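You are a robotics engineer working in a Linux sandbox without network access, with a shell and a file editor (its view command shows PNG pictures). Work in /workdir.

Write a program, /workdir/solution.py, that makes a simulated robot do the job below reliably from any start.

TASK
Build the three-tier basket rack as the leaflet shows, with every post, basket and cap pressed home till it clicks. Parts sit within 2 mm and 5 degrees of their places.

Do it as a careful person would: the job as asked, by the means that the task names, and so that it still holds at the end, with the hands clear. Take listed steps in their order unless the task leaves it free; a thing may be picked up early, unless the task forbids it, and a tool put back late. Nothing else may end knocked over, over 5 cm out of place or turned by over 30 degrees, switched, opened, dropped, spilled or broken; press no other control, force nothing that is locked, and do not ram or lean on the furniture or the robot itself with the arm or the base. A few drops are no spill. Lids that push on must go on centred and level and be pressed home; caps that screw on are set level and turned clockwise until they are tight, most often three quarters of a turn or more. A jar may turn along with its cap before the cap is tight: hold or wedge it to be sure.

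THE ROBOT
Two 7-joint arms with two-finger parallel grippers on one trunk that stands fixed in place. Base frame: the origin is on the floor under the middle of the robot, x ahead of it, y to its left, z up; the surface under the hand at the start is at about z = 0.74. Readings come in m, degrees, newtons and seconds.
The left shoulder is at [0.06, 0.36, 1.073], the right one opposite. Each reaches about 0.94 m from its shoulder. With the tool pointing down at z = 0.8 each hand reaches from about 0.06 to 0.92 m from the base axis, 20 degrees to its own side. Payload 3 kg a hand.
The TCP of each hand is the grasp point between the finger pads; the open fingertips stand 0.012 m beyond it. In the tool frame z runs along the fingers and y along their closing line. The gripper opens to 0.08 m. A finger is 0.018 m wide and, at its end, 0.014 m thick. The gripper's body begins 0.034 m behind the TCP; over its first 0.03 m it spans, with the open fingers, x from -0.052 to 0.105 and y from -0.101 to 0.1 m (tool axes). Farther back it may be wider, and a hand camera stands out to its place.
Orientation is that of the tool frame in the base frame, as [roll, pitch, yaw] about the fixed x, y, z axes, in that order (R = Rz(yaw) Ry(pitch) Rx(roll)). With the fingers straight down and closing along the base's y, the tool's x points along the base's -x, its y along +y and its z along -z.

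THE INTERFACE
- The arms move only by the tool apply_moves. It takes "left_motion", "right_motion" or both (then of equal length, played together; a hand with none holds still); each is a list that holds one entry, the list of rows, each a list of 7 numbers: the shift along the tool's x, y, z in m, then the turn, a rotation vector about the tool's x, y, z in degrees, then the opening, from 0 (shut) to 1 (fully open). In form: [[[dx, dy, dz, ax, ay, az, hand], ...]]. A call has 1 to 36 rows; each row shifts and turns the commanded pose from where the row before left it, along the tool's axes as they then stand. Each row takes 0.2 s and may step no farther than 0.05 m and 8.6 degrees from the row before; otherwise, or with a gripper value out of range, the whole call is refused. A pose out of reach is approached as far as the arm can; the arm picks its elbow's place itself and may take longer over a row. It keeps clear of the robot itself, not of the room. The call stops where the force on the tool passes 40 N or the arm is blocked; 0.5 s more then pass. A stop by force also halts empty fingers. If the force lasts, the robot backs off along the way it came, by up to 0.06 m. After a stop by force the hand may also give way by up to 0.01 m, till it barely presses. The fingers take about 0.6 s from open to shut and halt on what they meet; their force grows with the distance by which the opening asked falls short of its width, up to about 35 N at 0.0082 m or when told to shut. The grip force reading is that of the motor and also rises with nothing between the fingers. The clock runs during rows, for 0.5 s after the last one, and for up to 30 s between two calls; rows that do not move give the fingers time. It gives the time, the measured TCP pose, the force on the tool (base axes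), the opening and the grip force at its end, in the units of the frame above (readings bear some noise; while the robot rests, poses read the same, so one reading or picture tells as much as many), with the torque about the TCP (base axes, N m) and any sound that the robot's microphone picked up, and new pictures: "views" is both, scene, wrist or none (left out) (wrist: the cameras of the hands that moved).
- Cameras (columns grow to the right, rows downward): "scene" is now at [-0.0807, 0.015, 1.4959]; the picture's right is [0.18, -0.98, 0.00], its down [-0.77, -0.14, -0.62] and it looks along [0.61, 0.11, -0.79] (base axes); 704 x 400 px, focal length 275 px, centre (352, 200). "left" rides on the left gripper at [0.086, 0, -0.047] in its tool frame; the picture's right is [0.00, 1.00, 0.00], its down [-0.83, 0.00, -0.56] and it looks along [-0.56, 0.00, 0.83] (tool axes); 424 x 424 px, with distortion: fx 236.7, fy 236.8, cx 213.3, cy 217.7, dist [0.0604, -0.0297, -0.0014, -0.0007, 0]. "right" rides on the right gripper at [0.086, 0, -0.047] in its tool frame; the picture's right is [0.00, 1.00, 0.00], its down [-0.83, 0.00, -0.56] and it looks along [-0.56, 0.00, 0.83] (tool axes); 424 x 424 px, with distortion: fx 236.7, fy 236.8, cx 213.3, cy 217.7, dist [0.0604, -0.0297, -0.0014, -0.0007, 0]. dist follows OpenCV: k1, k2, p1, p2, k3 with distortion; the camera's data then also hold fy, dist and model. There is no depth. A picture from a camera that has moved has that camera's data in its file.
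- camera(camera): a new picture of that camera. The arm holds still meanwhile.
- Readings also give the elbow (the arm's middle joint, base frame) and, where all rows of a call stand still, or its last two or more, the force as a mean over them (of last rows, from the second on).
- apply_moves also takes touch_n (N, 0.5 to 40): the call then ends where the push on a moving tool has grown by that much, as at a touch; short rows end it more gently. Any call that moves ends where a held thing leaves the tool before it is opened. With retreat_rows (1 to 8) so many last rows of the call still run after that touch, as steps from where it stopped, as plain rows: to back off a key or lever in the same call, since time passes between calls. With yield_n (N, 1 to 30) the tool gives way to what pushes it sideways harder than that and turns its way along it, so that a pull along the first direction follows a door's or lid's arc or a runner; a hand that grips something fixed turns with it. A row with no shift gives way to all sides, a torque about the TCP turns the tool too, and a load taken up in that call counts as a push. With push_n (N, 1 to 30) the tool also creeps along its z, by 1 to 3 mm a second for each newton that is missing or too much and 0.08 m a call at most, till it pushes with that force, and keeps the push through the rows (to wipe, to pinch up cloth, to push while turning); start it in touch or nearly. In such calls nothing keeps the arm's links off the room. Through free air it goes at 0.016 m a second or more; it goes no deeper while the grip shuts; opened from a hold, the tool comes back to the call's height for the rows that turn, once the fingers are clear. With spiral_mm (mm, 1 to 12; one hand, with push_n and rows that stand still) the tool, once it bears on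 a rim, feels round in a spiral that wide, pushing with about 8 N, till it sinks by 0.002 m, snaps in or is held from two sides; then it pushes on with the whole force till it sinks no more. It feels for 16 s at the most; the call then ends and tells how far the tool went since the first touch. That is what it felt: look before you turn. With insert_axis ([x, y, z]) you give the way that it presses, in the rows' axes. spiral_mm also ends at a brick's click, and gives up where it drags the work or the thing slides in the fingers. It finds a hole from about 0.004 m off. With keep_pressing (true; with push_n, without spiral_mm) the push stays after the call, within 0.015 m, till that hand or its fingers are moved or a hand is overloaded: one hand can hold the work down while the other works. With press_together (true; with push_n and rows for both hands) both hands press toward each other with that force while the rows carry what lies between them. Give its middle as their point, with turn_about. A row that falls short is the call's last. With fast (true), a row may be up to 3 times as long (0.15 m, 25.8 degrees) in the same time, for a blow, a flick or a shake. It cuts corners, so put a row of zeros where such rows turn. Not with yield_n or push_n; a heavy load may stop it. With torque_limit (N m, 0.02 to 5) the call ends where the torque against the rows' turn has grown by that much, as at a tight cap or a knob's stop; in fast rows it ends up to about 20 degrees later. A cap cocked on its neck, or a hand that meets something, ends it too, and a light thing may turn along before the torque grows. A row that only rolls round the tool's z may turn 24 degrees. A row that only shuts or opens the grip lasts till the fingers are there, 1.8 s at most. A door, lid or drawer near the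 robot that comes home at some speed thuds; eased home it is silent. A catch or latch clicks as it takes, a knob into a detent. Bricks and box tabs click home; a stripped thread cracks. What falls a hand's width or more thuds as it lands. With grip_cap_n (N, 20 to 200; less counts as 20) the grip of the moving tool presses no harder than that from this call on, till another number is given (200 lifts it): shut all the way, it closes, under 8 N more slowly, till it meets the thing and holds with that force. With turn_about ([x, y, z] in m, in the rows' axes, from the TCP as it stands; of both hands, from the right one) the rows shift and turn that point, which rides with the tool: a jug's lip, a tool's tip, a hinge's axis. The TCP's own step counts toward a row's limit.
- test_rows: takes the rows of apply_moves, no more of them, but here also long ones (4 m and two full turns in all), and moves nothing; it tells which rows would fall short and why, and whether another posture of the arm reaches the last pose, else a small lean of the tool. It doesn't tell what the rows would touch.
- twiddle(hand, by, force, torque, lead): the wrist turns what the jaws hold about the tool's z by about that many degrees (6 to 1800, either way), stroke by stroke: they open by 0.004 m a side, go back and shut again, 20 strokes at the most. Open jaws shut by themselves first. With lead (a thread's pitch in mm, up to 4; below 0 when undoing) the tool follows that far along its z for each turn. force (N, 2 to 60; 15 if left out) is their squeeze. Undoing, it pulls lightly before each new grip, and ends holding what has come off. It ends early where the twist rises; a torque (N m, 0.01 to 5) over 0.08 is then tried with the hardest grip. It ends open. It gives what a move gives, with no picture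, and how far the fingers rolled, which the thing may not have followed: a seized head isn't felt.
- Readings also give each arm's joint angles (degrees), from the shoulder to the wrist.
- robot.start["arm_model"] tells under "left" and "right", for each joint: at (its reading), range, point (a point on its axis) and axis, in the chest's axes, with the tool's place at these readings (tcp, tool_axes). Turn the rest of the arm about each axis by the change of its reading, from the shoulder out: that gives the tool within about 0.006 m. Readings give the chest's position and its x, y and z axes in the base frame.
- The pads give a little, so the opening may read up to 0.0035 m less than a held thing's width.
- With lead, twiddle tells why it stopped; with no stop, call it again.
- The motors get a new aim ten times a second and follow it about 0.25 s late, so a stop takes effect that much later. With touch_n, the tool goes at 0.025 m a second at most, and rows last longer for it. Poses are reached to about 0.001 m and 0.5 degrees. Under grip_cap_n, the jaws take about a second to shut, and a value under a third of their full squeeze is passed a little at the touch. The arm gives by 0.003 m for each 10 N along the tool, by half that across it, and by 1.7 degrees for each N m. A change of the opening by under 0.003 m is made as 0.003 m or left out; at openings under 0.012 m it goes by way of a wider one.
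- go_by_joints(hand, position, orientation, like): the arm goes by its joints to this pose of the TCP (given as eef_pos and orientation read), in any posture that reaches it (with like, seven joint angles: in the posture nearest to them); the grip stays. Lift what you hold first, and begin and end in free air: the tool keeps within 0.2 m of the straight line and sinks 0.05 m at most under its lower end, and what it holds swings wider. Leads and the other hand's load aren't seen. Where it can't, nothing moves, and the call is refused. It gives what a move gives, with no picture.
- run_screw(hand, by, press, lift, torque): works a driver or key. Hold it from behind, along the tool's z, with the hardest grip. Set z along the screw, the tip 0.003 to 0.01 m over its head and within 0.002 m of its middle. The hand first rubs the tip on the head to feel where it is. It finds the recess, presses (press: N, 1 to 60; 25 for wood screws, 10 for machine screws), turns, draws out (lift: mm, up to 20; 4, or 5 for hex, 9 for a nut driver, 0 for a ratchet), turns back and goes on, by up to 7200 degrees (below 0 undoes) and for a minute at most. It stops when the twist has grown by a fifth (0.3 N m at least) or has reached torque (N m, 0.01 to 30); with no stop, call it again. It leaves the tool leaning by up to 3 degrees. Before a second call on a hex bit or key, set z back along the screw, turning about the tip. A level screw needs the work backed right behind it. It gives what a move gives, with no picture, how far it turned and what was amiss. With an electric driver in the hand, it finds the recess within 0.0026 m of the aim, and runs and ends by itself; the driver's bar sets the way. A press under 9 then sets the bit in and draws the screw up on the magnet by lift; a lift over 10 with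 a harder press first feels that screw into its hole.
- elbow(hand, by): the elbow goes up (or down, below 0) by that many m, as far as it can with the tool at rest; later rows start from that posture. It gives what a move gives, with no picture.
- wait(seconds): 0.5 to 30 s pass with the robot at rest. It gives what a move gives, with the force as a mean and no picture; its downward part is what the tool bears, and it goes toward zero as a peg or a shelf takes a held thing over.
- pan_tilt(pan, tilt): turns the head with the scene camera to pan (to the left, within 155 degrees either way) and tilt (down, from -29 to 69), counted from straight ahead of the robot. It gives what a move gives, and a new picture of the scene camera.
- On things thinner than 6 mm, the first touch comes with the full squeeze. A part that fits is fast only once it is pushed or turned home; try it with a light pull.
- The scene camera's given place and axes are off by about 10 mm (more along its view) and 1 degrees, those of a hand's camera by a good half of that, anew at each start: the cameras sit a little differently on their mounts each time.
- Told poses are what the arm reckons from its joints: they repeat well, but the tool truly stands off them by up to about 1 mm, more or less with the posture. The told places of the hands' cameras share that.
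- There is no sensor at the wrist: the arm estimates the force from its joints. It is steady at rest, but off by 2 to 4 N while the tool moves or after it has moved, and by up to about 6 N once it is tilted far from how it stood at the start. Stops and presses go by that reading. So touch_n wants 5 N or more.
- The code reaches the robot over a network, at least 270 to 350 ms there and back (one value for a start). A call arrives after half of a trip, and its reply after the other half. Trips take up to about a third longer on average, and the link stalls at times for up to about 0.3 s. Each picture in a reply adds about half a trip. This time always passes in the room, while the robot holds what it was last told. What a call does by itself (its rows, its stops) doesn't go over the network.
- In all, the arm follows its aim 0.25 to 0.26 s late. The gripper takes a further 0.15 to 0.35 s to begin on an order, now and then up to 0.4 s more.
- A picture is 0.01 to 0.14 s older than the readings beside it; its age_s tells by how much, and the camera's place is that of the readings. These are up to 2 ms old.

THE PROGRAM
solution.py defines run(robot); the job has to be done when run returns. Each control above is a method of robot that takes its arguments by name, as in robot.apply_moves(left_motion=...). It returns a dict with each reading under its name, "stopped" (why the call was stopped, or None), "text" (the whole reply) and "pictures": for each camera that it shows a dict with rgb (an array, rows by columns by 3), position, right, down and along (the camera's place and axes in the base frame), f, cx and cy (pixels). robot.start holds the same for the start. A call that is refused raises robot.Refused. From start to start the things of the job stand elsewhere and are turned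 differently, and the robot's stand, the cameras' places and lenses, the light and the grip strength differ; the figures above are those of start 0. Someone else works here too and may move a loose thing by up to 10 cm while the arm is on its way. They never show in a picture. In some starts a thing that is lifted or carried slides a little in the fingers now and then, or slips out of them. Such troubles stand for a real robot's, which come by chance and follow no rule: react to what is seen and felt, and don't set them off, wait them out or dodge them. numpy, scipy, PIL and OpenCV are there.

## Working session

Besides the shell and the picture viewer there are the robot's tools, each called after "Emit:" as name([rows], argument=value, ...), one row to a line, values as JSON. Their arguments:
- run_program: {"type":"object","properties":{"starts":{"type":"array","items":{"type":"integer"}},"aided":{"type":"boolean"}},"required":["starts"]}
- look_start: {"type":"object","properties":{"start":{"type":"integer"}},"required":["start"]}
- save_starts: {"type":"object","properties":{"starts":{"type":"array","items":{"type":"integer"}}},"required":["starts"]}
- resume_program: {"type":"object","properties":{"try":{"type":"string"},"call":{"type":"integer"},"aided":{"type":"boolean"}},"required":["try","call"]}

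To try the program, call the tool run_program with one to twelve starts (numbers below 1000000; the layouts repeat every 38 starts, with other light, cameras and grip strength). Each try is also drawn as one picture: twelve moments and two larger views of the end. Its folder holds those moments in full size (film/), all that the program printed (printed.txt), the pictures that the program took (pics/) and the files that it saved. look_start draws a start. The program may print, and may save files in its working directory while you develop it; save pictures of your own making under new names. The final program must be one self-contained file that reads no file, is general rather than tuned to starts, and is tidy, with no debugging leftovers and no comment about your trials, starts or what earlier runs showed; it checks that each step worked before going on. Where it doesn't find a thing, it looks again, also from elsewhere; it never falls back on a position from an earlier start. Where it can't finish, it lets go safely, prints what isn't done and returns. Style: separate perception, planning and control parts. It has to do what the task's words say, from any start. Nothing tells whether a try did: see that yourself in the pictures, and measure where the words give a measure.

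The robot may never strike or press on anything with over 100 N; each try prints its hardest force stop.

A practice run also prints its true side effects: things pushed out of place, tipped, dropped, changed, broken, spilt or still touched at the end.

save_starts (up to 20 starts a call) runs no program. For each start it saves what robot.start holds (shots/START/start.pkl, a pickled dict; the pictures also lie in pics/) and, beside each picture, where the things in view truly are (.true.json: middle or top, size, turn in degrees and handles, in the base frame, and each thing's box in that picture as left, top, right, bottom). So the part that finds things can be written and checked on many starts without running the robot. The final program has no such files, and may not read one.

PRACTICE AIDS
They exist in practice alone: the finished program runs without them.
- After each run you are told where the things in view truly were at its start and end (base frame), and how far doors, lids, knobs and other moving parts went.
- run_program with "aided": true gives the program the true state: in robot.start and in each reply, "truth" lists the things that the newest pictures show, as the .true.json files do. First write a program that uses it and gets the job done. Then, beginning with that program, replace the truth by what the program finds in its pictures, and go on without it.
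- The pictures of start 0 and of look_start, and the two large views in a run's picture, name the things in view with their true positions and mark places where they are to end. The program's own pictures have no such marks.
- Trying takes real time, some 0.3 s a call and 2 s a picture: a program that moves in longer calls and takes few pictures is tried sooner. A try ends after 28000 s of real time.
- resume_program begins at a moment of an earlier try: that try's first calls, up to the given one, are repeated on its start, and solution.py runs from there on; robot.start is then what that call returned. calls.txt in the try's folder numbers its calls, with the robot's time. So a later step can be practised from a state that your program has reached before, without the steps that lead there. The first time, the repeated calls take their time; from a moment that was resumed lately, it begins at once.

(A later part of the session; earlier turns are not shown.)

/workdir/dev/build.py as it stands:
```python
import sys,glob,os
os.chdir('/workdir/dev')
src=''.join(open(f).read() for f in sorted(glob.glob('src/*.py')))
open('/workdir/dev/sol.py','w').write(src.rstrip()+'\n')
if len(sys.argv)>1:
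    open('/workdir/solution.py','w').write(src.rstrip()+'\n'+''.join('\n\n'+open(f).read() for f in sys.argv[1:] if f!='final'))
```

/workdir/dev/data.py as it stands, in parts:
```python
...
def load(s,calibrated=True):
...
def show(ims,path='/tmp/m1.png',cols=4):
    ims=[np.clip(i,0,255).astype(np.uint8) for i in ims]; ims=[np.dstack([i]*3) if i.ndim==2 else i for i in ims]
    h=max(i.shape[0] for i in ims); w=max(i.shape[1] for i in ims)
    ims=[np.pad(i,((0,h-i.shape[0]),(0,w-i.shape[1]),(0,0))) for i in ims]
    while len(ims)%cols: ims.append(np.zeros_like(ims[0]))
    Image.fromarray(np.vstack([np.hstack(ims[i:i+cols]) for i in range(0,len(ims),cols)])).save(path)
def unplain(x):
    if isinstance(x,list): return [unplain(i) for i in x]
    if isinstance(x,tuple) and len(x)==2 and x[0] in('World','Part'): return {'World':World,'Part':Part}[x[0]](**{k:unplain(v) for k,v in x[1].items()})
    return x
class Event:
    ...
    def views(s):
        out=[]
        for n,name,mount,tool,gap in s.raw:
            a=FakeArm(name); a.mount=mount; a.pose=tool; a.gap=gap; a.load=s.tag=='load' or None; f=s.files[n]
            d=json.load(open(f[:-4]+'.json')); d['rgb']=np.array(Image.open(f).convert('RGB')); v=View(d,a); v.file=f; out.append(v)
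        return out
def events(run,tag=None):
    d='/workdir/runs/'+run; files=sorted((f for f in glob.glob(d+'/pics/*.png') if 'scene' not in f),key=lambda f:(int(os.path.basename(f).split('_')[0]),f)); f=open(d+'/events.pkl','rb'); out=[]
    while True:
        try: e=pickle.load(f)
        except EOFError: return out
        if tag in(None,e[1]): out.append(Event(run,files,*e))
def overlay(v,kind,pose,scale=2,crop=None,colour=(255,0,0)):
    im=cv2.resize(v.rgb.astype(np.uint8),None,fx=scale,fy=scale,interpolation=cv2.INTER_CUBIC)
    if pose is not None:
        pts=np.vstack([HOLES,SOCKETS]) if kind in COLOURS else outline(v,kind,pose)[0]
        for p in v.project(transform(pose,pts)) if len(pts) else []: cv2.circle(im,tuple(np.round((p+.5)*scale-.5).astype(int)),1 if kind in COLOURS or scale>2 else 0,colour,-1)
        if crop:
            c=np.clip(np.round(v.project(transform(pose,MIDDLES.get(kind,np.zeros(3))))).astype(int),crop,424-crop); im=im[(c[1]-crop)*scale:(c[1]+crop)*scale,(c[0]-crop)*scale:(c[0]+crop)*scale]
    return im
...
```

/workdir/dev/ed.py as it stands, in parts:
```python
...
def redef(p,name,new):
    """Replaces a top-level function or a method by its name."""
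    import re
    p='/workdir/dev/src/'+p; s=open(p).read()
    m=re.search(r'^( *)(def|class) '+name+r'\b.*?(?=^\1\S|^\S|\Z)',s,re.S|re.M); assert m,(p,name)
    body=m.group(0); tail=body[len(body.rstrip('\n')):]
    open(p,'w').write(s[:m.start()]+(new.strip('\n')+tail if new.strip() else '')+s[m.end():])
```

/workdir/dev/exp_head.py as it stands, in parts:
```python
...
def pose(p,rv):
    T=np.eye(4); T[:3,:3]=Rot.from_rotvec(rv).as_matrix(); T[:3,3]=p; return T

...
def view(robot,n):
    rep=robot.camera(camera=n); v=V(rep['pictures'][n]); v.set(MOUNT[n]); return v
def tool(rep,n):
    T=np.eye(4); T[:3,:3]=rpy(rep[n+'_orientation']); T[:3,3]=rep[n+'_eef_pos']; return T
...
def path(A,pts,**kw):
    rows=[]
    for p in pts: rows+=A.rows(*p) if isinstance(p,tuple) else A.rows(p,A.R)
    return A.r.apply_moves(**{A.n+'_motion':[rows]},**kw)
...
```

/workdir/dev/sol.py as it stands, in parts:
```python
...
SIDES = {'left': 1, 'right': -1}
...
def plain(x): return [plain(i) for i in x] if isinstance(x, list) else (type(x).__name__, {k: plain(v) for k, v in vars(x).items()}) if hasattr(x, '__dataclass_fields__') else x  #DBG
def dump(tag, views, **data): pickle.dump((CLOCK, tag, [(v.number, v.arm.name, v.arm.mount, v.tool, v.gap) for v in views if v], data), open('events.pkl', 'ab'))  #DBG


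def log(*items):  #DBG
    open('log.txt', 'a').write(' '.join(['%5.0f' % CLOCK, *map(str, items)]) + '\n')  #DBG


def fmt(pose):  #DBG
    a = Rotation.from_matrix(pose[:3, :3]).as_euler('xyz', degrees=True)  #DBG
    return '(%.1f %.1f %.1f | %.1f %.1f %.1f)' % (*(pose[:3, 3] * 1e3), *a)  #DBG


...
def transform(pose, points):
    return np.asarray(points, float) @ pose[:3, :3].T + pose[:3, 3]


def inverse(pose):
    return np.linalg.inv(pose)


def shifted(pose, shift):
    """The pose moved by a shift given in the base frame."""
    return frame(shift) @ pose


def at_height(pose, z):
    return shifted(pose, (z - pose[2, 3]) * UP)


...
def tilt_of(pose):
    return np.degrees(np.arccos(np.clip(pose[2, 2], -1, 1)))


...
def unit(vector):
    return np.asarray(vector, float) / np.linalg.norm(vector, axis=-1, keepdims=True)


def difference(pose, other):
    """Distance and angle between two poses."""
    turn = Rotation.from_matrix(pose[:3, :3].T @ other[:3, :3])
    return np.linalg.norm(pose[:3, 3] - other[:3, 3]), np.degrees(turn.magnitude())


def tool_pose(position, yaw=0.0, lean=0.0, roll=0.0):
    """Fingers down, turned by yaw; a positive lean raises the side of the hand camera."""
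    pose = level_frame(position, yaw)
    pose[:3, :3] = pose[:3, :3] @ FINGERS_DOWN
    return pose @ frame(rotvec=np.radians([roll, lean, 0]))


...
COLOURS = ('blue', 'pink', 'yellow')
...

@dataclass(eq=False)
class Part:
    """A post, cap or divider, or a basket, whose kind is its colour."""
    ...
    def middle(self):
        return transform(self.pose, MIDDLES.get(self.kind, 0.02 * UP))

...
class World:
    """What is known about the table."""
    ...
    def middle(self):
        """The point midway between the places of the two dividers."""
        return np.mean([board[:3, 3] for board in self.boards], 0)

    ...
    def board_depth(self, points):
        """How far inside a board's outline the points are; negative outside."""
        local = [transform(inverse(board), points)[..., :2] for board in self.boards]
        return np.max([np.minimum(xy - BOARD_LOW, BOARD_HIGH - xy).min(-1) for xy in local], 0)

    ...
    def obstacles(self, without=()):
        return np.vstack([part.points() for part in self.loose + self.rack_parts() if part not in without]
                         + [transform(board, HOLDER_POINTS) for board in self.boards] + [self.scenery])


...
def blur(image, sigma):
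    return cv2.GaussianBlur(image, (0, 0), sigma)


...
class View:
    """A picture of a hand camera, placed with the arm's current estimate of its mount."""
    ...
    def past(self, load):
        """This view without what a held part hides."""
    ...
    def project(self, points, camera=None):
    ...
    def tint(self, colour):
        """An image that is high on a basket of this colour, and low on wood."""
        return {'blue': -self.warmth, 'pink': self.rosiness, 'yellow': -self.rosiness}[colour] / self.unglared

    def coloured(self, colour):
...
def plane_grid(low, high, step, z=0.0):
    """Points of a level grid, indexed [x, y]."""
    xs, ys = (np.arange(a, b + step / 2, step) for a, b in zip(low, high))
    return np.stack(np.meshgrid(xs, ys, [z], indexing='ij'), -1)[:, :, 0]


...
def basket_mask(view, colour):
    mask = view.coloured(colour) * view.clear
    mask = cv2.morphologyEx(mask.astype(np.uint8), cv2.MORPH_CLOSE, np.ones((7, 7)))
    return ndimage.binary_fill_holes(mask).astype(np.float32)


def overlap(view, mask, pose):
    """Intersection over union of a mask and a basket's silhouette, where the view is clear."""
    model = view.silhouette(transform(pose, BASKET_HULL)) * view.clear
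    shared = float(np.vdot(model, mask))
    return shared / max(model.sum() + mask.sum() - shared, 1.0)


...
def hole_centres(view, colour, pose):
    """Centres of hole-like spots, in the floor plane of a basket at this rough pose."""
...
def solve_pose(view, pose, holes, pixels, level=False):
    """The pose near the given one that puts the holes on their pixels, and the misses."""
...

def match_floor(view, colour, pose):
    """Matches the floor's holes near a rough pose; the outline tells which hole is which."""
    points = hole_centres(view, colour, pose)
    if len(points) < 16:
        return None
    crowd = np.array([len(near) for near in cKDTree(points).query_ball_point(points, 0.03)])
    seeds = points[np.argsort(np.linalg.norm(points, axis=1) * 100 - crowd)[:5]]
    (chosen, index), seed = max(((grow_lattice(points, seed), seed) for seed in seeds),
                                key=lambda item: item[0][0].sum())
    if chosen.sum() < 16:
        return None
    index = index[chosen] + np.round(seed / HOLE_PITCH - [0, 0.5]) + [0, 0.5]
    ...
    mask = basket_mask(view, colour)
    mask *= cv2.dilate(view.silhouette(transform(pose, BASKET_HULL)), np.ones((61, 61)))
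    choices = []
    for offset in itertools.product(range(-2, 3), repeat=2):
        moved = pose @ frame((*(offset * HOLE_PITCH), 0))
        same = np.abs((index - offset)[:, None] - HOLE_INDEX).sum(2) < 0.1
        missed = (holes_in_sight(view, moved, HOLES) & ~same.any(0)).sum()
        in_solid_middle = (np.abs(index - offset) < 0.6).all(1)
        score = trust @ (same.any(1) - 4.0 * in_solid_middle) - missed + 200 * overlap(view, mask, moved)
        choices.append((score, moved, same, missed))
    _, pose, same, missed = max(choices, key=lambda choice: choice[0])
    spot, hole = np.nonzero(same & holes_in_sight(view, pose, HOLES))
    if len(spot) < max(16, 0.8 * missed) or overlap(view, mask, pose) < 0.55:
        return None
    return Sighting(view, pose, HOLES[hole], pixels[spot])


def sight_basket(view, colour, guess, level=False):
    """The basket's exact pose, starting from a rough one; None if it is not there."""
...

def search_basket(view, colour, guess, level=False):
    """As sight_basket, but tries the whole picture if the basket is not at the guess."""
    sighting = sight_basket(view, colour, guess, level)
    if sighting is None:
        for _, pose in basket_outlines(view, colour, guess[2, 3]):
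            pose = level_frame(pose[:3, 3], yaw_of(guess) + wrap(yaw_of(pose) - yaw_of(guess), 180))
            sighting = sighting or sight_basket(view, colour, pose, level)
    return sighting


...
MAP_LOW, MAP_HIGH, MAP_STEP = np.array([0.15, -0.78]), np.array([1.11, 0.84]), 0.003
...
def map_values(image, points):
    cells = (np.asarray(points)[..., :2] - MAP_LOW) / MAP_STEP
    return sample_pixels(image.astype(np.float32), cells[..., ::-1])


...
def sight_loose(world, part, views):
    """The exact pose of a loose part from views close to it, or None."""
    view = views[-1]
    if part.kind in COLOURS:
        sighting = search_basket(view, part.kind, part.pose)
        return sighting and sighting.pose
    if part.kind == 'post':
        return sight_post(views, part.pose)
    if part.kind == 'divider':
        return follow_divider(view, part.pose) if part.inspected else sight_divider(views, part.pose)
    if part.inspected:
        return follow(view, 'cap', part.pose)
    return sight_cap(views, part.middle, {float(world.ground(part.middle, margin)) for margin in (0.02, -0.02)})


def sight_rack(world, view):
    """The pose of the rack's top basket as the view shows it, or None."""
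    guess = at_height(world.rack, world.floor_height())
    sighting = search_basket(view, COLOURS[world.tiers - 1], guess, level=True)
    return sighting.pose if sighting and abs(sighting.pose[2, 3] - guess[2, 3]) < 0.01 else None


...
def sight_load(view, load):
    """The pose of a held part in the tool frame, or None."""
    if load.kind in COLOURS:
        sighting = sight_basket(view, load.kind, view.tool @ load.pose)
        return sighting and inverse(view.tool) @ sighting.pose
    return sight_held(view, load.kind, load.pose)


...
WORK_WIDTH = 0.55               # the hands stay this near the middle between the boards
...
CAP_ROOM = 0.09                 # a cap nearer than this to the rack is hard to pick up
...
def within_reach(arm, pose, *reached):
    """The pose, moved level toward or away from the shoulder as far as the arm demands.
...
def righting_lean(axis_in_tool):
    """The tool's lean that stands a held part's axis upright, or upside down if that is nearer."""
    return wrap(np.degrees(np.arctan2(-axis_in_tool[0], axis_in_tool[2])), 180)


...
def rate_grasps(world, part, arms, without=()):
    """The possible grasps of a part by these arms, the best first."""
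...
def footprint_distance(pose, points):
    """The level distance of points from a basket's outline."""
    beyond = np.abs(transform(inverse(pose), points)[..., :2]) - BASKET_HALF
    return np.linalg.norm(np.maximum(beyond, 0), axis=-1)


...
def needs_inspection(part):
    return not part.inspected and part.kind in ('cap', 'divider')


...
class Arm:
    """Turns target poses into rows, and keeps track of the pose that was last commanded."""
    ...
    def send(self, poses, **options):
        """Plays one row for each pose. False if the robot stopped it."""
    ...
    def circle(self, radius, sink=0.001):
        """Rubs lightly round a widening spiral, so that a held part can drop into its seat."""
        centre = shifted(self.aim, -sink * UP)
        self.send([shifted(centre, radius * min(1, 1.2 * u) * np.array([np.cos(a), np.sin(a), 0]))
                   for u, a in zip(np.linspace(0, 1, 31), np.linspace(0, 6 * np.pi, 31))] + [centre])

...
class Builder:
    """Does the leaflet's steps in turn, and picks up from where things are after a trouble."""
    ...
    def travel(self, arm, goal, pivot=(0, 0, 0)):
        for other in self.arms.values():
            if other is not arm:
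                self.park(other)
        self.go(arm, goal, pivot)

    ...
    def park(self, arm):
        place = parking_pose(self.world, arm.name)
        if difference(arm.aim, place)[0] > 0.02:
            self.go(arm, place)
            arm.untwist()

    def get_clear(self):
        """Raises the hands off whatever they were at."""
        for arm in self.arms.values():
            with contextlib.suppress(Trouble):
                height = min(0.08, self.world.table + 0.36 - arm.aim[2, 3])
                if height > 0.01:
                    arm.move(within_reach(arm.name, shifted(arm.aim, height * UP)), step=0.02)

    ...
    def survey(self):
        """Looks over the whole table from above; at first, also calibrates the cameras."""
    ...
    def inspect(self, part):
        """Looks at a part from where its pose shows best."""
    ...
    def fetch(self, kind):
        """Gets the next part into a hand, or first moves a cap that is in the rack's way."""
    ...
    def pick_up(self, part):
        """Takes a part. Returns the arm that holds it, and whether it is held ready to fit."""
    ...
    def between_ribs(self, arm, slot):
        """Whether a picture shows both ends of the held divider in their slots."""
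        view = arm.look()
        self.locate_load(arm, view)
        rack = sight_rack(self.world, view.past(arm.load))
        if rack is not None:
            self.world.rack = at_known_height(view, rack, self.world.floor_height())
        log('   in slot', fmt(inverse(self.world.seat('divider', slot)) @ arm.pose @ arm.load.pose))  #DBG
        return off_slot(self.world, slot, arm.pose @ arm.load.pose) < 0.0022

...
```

View /tmp/m1.png

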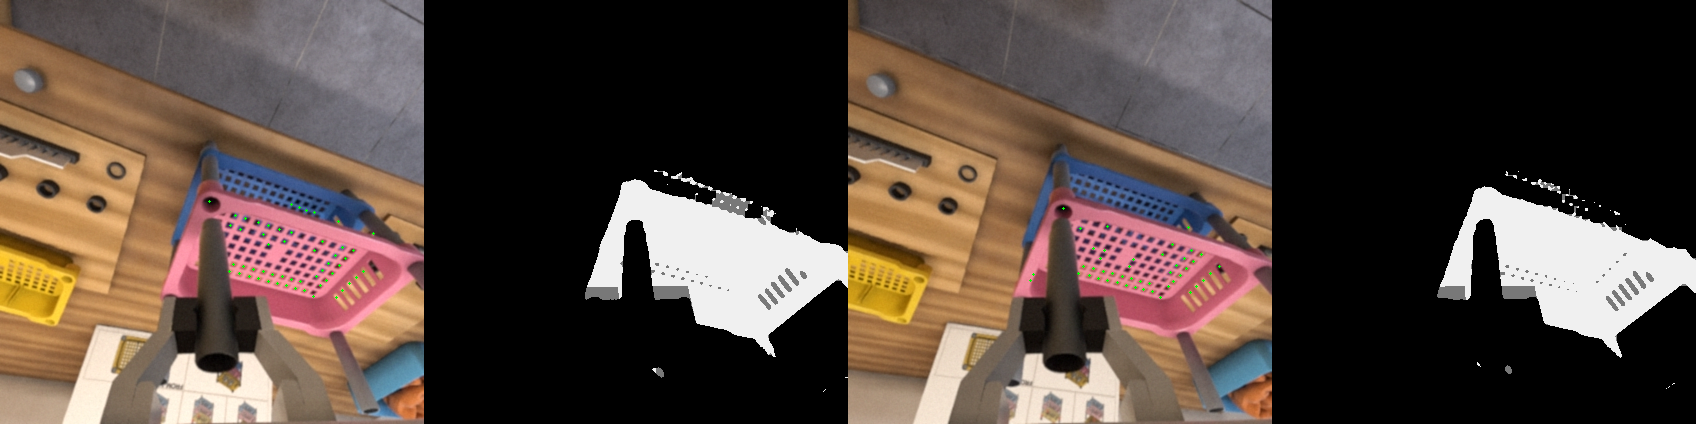

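```bash
cd /workdir/dev; ./pe <<'EOF'
sub('10_view.py','''        """An image that is high on a basket of this colour, and low on wood."""
        return {'blue': -self.warmth, 'pink': self.rosiness, 'yellow': -self.rosiness}[colour] / self.unglared
''','''        """An image that is high on a basket of this colour, and low on what shows through its holes."""
        pinkness = self.rosiness + 0.5 * np.minimum(self.warmth, 0.05)
        return {'blue': -self.warmth, 'pink': pinkness, 'yellow': -self.rosiness}[colour] / self.unglared
''')
sub('11_basket.py',"        choices.append((score, moved, same, missed))\n","        choices.append((score, moved, same, missed))\n    global CHOICES; CHOICES = choices  #DBG\n")
EOF
cat > /tmp/a.py <<'EOF'
from data import *
import sol
from multiprocessing import Pool
def one(run):
    out=[]
    for e in events(run):
        if e.tag=='rack': k,g,v=COLOURS[e.tiers-1],at_height(e.before,.75+.088*(e.tiers-1)),e.views[0]
        elif e.tag in('locate','load') and e.part.kind in COLOURS: v=e.views[-1]; k=e.part.kind; g=v.tool@e.part.pose if e.tag=='load' else e.part.pose
        else: continue
        sol.CHOICES=None; s=sight_basket(v,k,g,e.tag=='rack')
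        tag=e.tag+('*' if e.tag=='locate' and v.tool[2,3]<.81 else '')
        if s is None: out.append((run,round(e.clock),tag,k,None)); continue
        C=sol.CHOICES; sc=np.array([c[0] for c in C]); d=np.array([np.linalg.norm((c[1]-g)[:2,3]) for c in C]); o=np.argsort(-sc)
        out.append((run,round(e.clock),tag,k,len(s.holes),sc[o[0]]-sc[o[1]],sc[o[0]]-sc[d.argmin()],d.min()*1e3))
    return out
R=sum(Pool(2).map(one,[os.path.basename(d) for d in glob.glob('/workdir/runs/032*')]),[])
for tag in('rack','locate','locate*','load'):
    A=[r for r in R if r[2]==tag]; G=[r for r in A if r[4]]
    print(tag,len(A),'none',[(r[0][9:],r[1],r[3][0]) for r in A if not r[4]],'margin pct',np.percentile([r[5] for r in G],[0,5,25,50]).round(1),'holes',np.percentile([r[4] for r in G],[0,5,50]))
    print('   other than nearest',[(r[0][9:],r[1],r[3][0],round(float(r[6]),1),round(float(r[7]),1)) for r in G if r[6]>0])
EOF
./py -W ignore /tmp/a.py
```

```text
rack 172 none [('7', 475, 'p'), ('7', 483, 'p'), ('7', 492, 'p'), ('7', 497, 'p'), ('7', 509, 'p'), ('7', 517, 'p'), ('7', 522, 'p'), ('7', 531, 'p'), ('7', 539, 'p'), ('7', 544, 'p'), ('7', 556, 'p'), ('7', 564, 'p'), ('7', 572, 'p')] margin pct [ 3.8 12.7 23.3 27.4] holes [34.  56.6 81. ]
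   other than nearest [('40', 734, 'y', 54.0, 1.0), ('11', 273, 'b', 12.0, 1.2), ('57', 400, 'b', 8.5, 3.1), ('68', 317, 'b', 6.5, 2.0), ('1', 548, 'p', 7.6, 3.9), ('7', 335, 'b', 64.6, 0.7)]
locate 43 none [('51', 140, 'b')] margin pct [10.8 13.6 19.  21.5] holes [57.  68.1 87. ]
   other than nearest [('72', 544, 'y', 24.4, 0.9), ('72', 553, 'y', 38.2, 0.7), ('72', 680, 'y', 28.4, 0.7), ('72', 688, 'y', 44.8, 1.1), ('72', 697, 'y', 25.4, 0.6), ('72', 760, 'y', 46.5, 1.6), ('72', 768, 'y', 27.2, 0.6), ('72', 777, 'y', 46.2, 0.9), ('72', 839, 'y', 24.8, 0.5), ('72', 847, 'y', 46.5, 0.6), ('72', 855, 'y', 27.4, 0.8), ('23', 546, 'y', 26.0, 4.6)]
locate* 41 none [] margin pct [1.  1.7 3.9 8.9] holes [16. 21. 40.]
   other than nearest [('72', 540, 'y', 43.8, 0.7), ('72', 549, 'y', 46.1, 1.1), ('72', 560, 'y', 45.6, 0.8), ('72', 676, 'y', 42.1, 0.5), ('72', 685, 'y', 66.1, 0.9), ('72', 693, 'y', 45.8, 0.6), ('72', 701, 'y', 67.4, 0.9), ('72', 756, 'y', 28.9, 0.7), ('72', 765, 'y', 39.3, 0.4), ('72', 773, 'y', 64.6, 0.8), ('72', 781, 'y', 40.1, 0.7), ('72', 835, 'y', 44.9, 0.6), ('72', 843, 'y', 63.8, 0.6), ('72', 851, 'y', 43.3, 0.8), ('72', 860, 'y', 64.5, 0.9)]
load 25 none [] margin pct [ 3.7  7.3 12.3 15.2] holes [35.  42.2 60. ]
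   other than nearest []
```

```bash
cd /workdir/dev; cat > /tmp/a.py <<'EOF'
from data import *
ims=[];ms=[]
for s,t in (('40',734),('11',273),('57',400),('7',335),('7',517),('72',676)):
    e=min((e for e in events('032_start'+s) if e.tag in('rack','locate')),key=lambda e:abs(e.clock-t)); v=e.views[0]
    k,g=(COLOURS[e.tiers-1],at_height(e.before,.75+.088*(e.tiers-1))) if e.tag=='rack' else (e.part.kind,e.part.pose)
    r=sight_basket(v,k,g,e.tag=='rack'); print(s,t,fmt(g),'run',e.result is not None and fmt(e.result),'now',r and fmt(r.pose))
    im=overlay(v,k,r and r.pose,1)
    pts=hole_centres(v,k,g)
    m=np.dstack([basket_mask(v,k)*120+v.coloured(k)*80]*3).astype(np.uint8)
    for p in v.project(transform(g,np.pad(pts,((0,0),(0,1))))): cv2.circle(m,tuple(np.round(p).astype(int)),2,(255,0,0),-1)
    ims.append(cv2.resize(im,None,fx=.75,fy=.75,interpolation=cv2.INTER_AREA)); ms.append(cv2.resize(m,None,fx=.75,fy=.75,interpolation=cv2.INTER_AREA))
print([(round(float(v.warmth[y,x]),2),round(float(v.rosiness[y,x]),2),int(v.light[y,x])) for x,y in((210,30),(210,100),(215,200),(215,300),(330,300),(380,100))])
show(ims+ms,cols=6)
EOF
./py -W ignore /tmp/a.py
```

```text
40 734 (590.4 87.8 926.0 | 0.0 0.0 90.9) run (589.8 60.6 927.0 | 0.0 0.0 90.9) now (589.8 60.6 927.0 | 0.0 0.0 90.9)
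11 273 (597.4 -7.8 750.0 | 0.0 0.0 -90.7) run (596.6 -6.9 749.9 | 0.0 0.0 -91.1) now (583.4 -6.6 749.9 | 0.0 0.0 -91.1)
57 400 (722.2 45.0 750.0 | 0.0 0.0 -90.1) run (720.6 42.6 750.5 | 0.0 0.0 -90.0) now (707.4 42.6 750.5 | 0.0 0.0 -90.0)
7 335 (604.6 48.1 750.0 | 0.0 0.0 -90.1) run (604.7 47.5 749.4 | 0.0 0.0 -90.3) now (657.4 47.3 749.5 | 0.0 0.0 -90.2)
7 517 (599.5 43.5 838.0 | 0.0 0.0 -90.6) run False now None
72 676 (836.6 -299.0 752.0 | 0.2 0.3 128.5) run (819.4 -277.7 752.1 | 0.2 0.1 128.7) now (819.4 -277.7 752.1 | 0.2 0.1 128.7)
[(0.26, -0.08, 125), (0.37, -0.15, 98), (0.41, -0.11, 61), (0.4, -0.1, 49), (0.22, -0.03, 61), (0.36, -0.01, 28)]
```

View /tmp/m1.png

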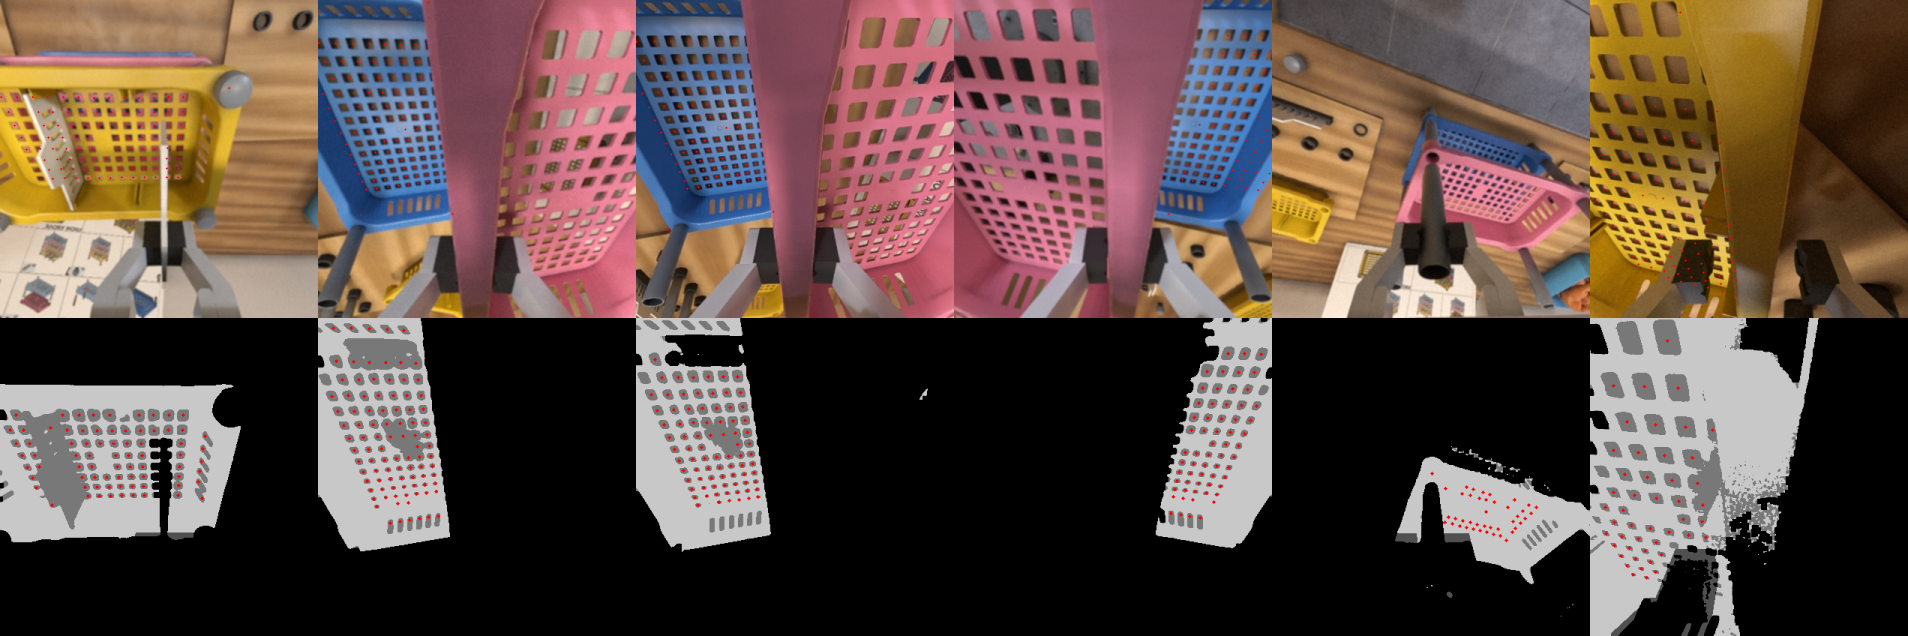

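```bash
cd /workdir/dev; ./pe <<'EOF'
sub('10_view.py','''        pinkness = self.rosiness + 0.5 * np.minimum(self.warmth, 0.05)
        return {'blue': -self.warmth, 'pink': pinkness, 'yellow': -self.rosiness}[colour] / self.unglared
''','''        hue = {'blue': -self.warmth, 'pink': self.rosiness, 'yellow': -self.rosiness}[colour] / self.unglared
        return hue * np.minimum((self.light + 10) / (blur(self.light, 6) + 10), 1)
''')
f='11_basket.py'
sub(f,'''def match_floor(view, colour, pose):
    """Matches the floor's holes near a rough pose; the outline tells which hole is which."""
    points = hole_centres(view, colour, pose)
''','''def match_floor(view, colour, pose, expected, faith):
    """Matches the floor's holes near a rough pose.

    The outline tells which hole is which; a match at the expected pose counts `faith` holes more.
    """
    points = hole_centres(view, colour, pose)
''')
sub(f,'''        score = trust @ (same.any(1) - 4.0 * in_solid_middle) - missed + 200 * overlap(view, mask, moved)
''','''        stray = transform(moved @ inverse(expected), view.tool[:3, 3]) - view.tool[:3, 3]
        score = (trust @ (same.any(1) - 4.0 * in_solid_middle) - missed + 200 * overlap(view, mask, moved)
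                 + faith * (np.linalg.norm(stray @ expected[:3, :2]) < 0.004))
''')
redef(f,'sight_basket','''def sight_basket(view, colour, guess, level=False, faith=0):
    """The basket's exact pose, starting from a rough one; None if it is not there."""
    sighting = match_floor(view, colour, guess, guess, faith)
    sighting = sighting and match_floor(view, colour, sighting.pose, guess, faith)
    if sighting is None:
        return None
    sighting.pose, misses = solve_pose(view, sighting.pose, sighting.holes, sighting.pixels, level)
    return sighting if np.median(misses) < 1.2 or level else None
''')
sub(f,"def search_basket(view, colour, guess, level=False):","def search_basket(view, colour, guess, level=False, faith=0):")
sub(f,"    sighting = sight_basket(view, colour, guess, level)\n    if sighting is None:\n        for","    sighting = sight_basket(view, colour, guess, level, faith)\n    if sighting is None:\n        for")
sub(f,'''@dataclass
class Sighting:''','''CLOSE_FAITH = 100               # a close view shows too little outline to overrule what is expected


@dataclass
class Sighting:''')
f='13_survey.py'
sub(f,"        sighting = search_basket(view, part.kind, part.pose)\n","        close = view.tool[2, 3] < part.pose[2, 3] + 0.06\n        sighting = search_basket(view, part.kind, part.pose, faith=CLOSE_FAITH * close)\n")
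sub(f,"def sight_rack(world, view):","def sight_rack(world, view, faith=8):")
sub(f,"guess, level=True)\n    return sighting.pose if","guess, True, faith)\n    return sighting.pose if")
sub(f,"view.tool @ load.pose)\n        return sighting and","view.tool @ load.pose, faith=CLOSE_FAITH)\n        return sighting and")
sub('40_job.py',"rack = sight_rack(self.world, view.past(arm.load))\n        if rack is not","rack = sight_rack(self.world, view.past(arm.load), CLOSE_FAITH)\n        if rack is not")
EOF
cat > bask2.py <<'EOF'
"""Basket sightings of recorded runs, redone with the present code."""
from data import *
import sol
from multiprocessing import Pool
def one(run):
    out=[]; E=events(run); loads={e.raw[0][0]:e for e in E if e.tag=='load'}
    for e in E:
        sol.CHOICES=None
        if e.tag=='rack':
            v=e.views[0]; L=loads.get(e.raw[0][0]); v=v.past(L and Part(L.part.kind,L.part.pose if L.result is None else L.result))
            w=World(); w.rack=e.before; w.tiers=e.tiers; p=sight_rack(w,v); g=e.before; k=COLOURS[e.tiers-1]; old=e.result
        elif e.tag in('locate','load') and e.part.kind in COLOURS:
            v=e.views[-1]; k=e.part.kind; old=e.result; g=e.part.pose
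            p=sight_load(v,e.part) if e.tag=='load' else sight_loose(None,e.part,[v])
        else: continue
        tag=e.tag+('*' if e.tag=='locate' and v.tool[2,3]<.81 else '')
        if p is None: out.append((run,round(e.clock),tag,k,None)); continue
        sc=np.sort([c[0] for c in sol.CHOICES])
        out.append((run,round(e.clock),tag,k,1,sc[-1]-sc[-2],-1 if old is None else difference(p,old)[0]*1e3,np.linalg.norm((p-g)[:2,3])*1e3))
    return out
R=sum(Pool(2).map(one,[os.path.basename(d) for a in sys.argv[1:] for d in glob.glob(f'/workdir/runs/{a}*')]),[])
for tag in('rack','locate','locate*','load'):
    A=[r for r in R if r[2]==tag]; G=[r for r in A if r[4]]
    print(tag,len(A),'none',[(r[0][9:],r[1],r[3][0]) for r in A if not r[4]],'margin',np.percentile([r[5] for r in G],[0,5,50]).round(1),'change',np.percentile([r[6] for r in G],[50,90]).round(2))
    print('   changed',[(r[0][9:],r[1],r[3][0],round(float(r[6]),1),round(float(r[7]),1)) for r in G if r[6]>2][:14])
EOF
./py -W ignore bask2.py 032
```

```text
rack 172 none [] margin [17.5 26.1 36. ] change [0.16 0.47]
   changed []
locate 43 none [] margin [16.9 17.6 23.8] change [0.24 0.29]
   changed []
locate* 41 none [('72', 765, 'y'), ('72', 781, 'y'), ('72', 860, 'y')] margin [ 53.9  54.8 109.9] change [ 0.32 26.84]
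   changed [('72', 540, 'y', 27.0, 0.5), ('72', 549, 'y', 40.4, 1.0), ('72', 560, 'y', 27.0, 0.6), ('72', 676, 'y', 26.8, 0.5), ('72', 685, 'y', 13.2, 0.9), ('72', 693, 'y', 26.7, 0.8), ('72', 701, 'y', 13.3, 0.9), ('72', 756, 'y', 14.1, 0.7), ('72', 773, 'y', 13.2, 0.8), ('72', 835, 'y', 26.7, 0.6), ('72', 843, 'y', 13.1, 0.5), ('72', 851, 'y', 26.8, 0.8)]
load 25 none [] margin [106.4 112.3 115.7] change [0.13 0.19]
   changed []
```

```bash
cd /workdir/dev; ./pe <<'EOF'
sub('11_basket.py',"overlap(view, mask, pose) < 0.55:","overlap(view, mask, pose) < 0.55 - 0.003 * faith:")
EOF
./py -W ignore bask2.py 032_start72 | cut -c1-120 | grep "locate\*"
cat > /tmp/a.py <<'EOF'
from data import *
import sol
sol.log=lambda *a: print(*a)
e=[e for e in events('032_start4','state') if e.clock>232][0]; w=e.world; load=unplain(e.arms['left'][1]); print(fmt(load.pose),load.pose[:3,2],righting_lean(load.pose[:3,2]), fmt(w.site), w.front_edge, w.back_edge)
print([(p.kind[0],p.middle[:2].round(2).tolist()) for p in w.loose if p.kind in('cap','post')])
points=w.obstacles(); spots=plane_grid(MAP_LOW,MAP_HIGH,.015,w.table).reshape(-1,3); depth=w.board_depth(spots); flat=cv2.erode(w.bare.astype(np.uint8),np.ones((17,17)))
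ok=((depth > 0.025) | ((depth < -0.02) & (map_values(flat, spots) > 0.99)))& (spots[:, 0] > w.front_edge + 0.045) & (spots[:, 0] < w.back_edge - 0.03)& (footprint_distance(w.site, spots) > CAP_ROOM + 0.02)& (np.abs(spots[:, 1] - w.middle[1]) < WORK_WIDTH - 0.02)
room=cKDTree(points[:,:2]).query(spots[:,:2])[0]; S=spots[ok&(room>.03)]; print(len(S),(S[:,1]>-.2).sum())
im=np.dstack([w.bare*90]*3).astype(np.uint8)
for P,c in((points,(0,120,255)),(S,(0,255,0))):
    for p in P: 
        q=((p[:2]-MAP_LOW)/MAP_STEP).astype(int); cv2.circle(im,(q[1],q[0]),1 if c[2]==0 else 0,c,-1)
ims=[im[::-1,::-1]]
e=[e for e in events('032_start23','locate') if e.clock>765][0]
for v in e.views: ims.append(overlay(v,'cap',e.result,4,40))
print(sight_loose(events('032_start23','state')[-3].world,e.part,e.views) is None)
show(ims,cols=3)
EOF
./py -W ignore /tmp/a.py; ./lg 032_start57 690 838 'slide|posts|small|held|rack|press|locate|down at|grip' | cut -c1-110 | head -24
```

```text
locate* 18 none [] margin [53.9 54.4 60.2] change [20.42 26.98]
(12.9 -1.0 -2.4 | -0.0 -61.0 0.0) [-0.8746  0.      0.4849] 60.99410763449265 (354.0 -49.5 750.0 | 0.0 0.0 90.0) 0.249 0.6699999999999999
[('p', [0.39, 0.17]), ('p', [0.39, 0.23]), ('p', [0.39, 0.29]), ('p', [0.39, -0.32]), ('p', [0.39, 0.35]), ('p', [0.39, -0.38]), ('p', [0.39, -0.44]), ('p', [0.39, -0.26]), ('p', [0.3, 0.44]), ('c', [0.35, 0.41]), ('c', [0.28, -0.46]), ('c', [0.32, 0.45])]
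213 21
   cap fits [(np.float32(0.77), 180, np.float64(0.7732)), (np.float32(0.89), 66, np.float64(0.7564)), (np.float32(0.91), 65, np.float64(0.7567)), (np.float32(1.04), 139, np.float64(0.7705)), (np.float32(0.85), 135, np.float64(0.7699)), (np.float32(1.0), 0, np.float64(0.7494))]
False
693 pick cap (585.0 228.0 749.4 | 0 0 0)
701 off 2.0 0.4 (575.0 245.3 851.4 | 180.0 0 120.0) [13.4, 17.7, -0.7, 132.2, -0.3, 30.3, -47.2]
704 grasp left fit 1.0 [-60. 0. 0.] 0.244
717 fit cap left
728 poke (-0.3 -0.4 2.9 | 0 -0.2 0.3) [-0.5, -1.1, 3.0]
734 pick cap (720.1 -284.7 749.4 | 0 0 30.1)
740 off 3.0 0.2 (420.0 514.0 1120.4 | -180.0 0 -180.0) [-21.2, -30.1, -1.5, 141.1, -0.9, 69.0, -22.0]
748 grasp right fit 10.0 [0. 0. 0.] 0.119
759 fit cap right
759 put aside right (510.0 -15.0 740.4 | 0 0 30.0) [30. 0. 0.]
774 pick cap (508.8 -15.9 740.5 | -0.1 -0.3 30.1)
782 grasp left fit 0.27 [0. 0. 0.] 0.195
786 off 2.1 0.2 (420.0 -406.0 1120.4 | -180.0 0 -180.0) [8.1, -35.7, -13.0, 144.2, -8.1, 71.0, -0.1]
800 fit cap left
810 poke (-0.5 0 2.2 | 0 0.3 -0.1) [-0.9, -2.0, 2.3]
816 pick cap (543.0 -402.0 740.4 | 0 0 0)
826 grasp right fit 10.39 [-30. 0. 0.] 0.226
837 fit cap right
837 put aside right (720.0 -285.0 749.4 | 0 0 30.0) [30. 1. -0.]
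```

View /tmp/m1.png

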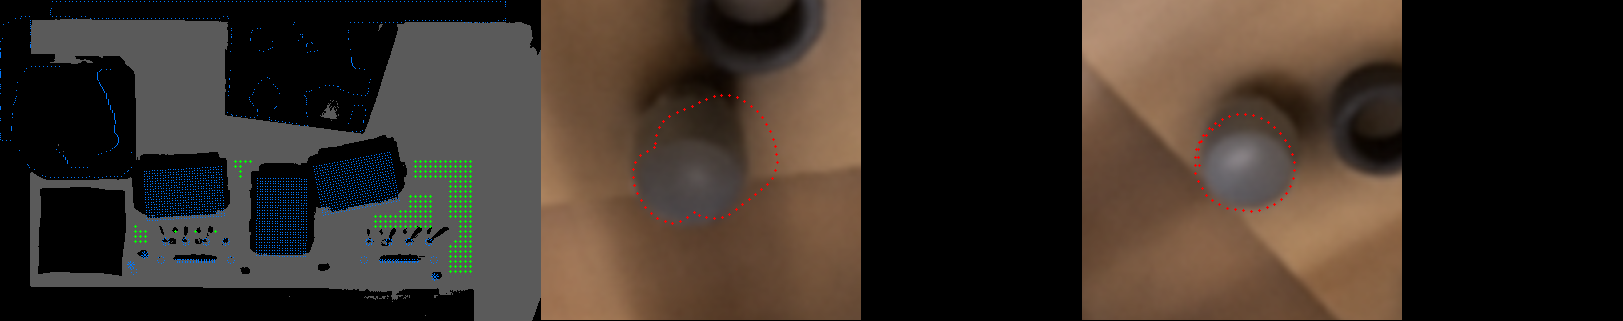

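```bash
cd /workdir/dev; cat > /tmp/litter.py <<'EOF'
import json
def run(robot):
    b=Builder(robot); w=b.world; b.survey(); rng=np.random.default_rng(int(w.middle[0]*1e4))
    b.fetch('blue') if False else None
    todo=['post','post','post','cap','cap','divider','divider','post']
    for n,kind in enumerate(todo):
        try:
            parts=[p for p in w.parts(kind)]; part=parts[rng.integers(len(parts))]
            w.site=w.parts('blue')[0].pose; w.rack=w.site
            if needs_inspection(part): b.inspect(part)
            if not rate_grasps(w,part,SIDES) or tilt_of(part.pose)>15: continue
            arm,_=b.pick_up(part); s=arm.side
            if n in (2,4,6) and rng.random()<.7:
                B=[q for q in w.loose if q.kind in COLOURS and s*(q.middle[1]-w.middle[1])>-.1 and q.middle[0]<.8]; p=B[rng.integers(len(B))].middle[:2] if B else w.middle[:2]
            else: p=w.middle[:2]+[rng.uniform(-.03,.12),s*rng.uniform(.1,.42)]
            d=unit([rng.uniform(-.5,.5),-s,0]); g=tool_pose(np.r_[p,w.table+rng.uniform(.21,.3)]-.1*d,rng.uniform(-30,30))
            b.travel(arm,within_reach(arm.name,g)); arm.load=None; arm.opening=.04
            arm.send([shifted(arm.aim,d*.035*i) for i in range(1,6)]); log('DROP',kind,p.round(3))
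        except Trouble as t: print(t); b.get_clear()
    w.site=w.rack=None
    T={}
    look=Arm.look
    def look2(self):
        r=self.robot.camera(camera=self.name)
        for t in r.get('truth',[]):
            if any(k in t['name'] for k in('post','cap','divider','basket')): T[(t['name'],*t['centre'][:2])]=t
        return View(r['pictures'][self.name],self)
    Arm.look=look2
    b.survey(); json.dump(list(T.values()),open('truth.json','w'))
    for a in b.arms.values(): b.park(a)
    dump('state', [], world=plain(b.world), surveyed=False, arms={n: (a.mount, plain(a.load), a.held_gap, a.aim, a.opening) for n, a in b.arms.items()})
EOF
python3 build.py /tmp/litter.py
```

```text
(no output)
```

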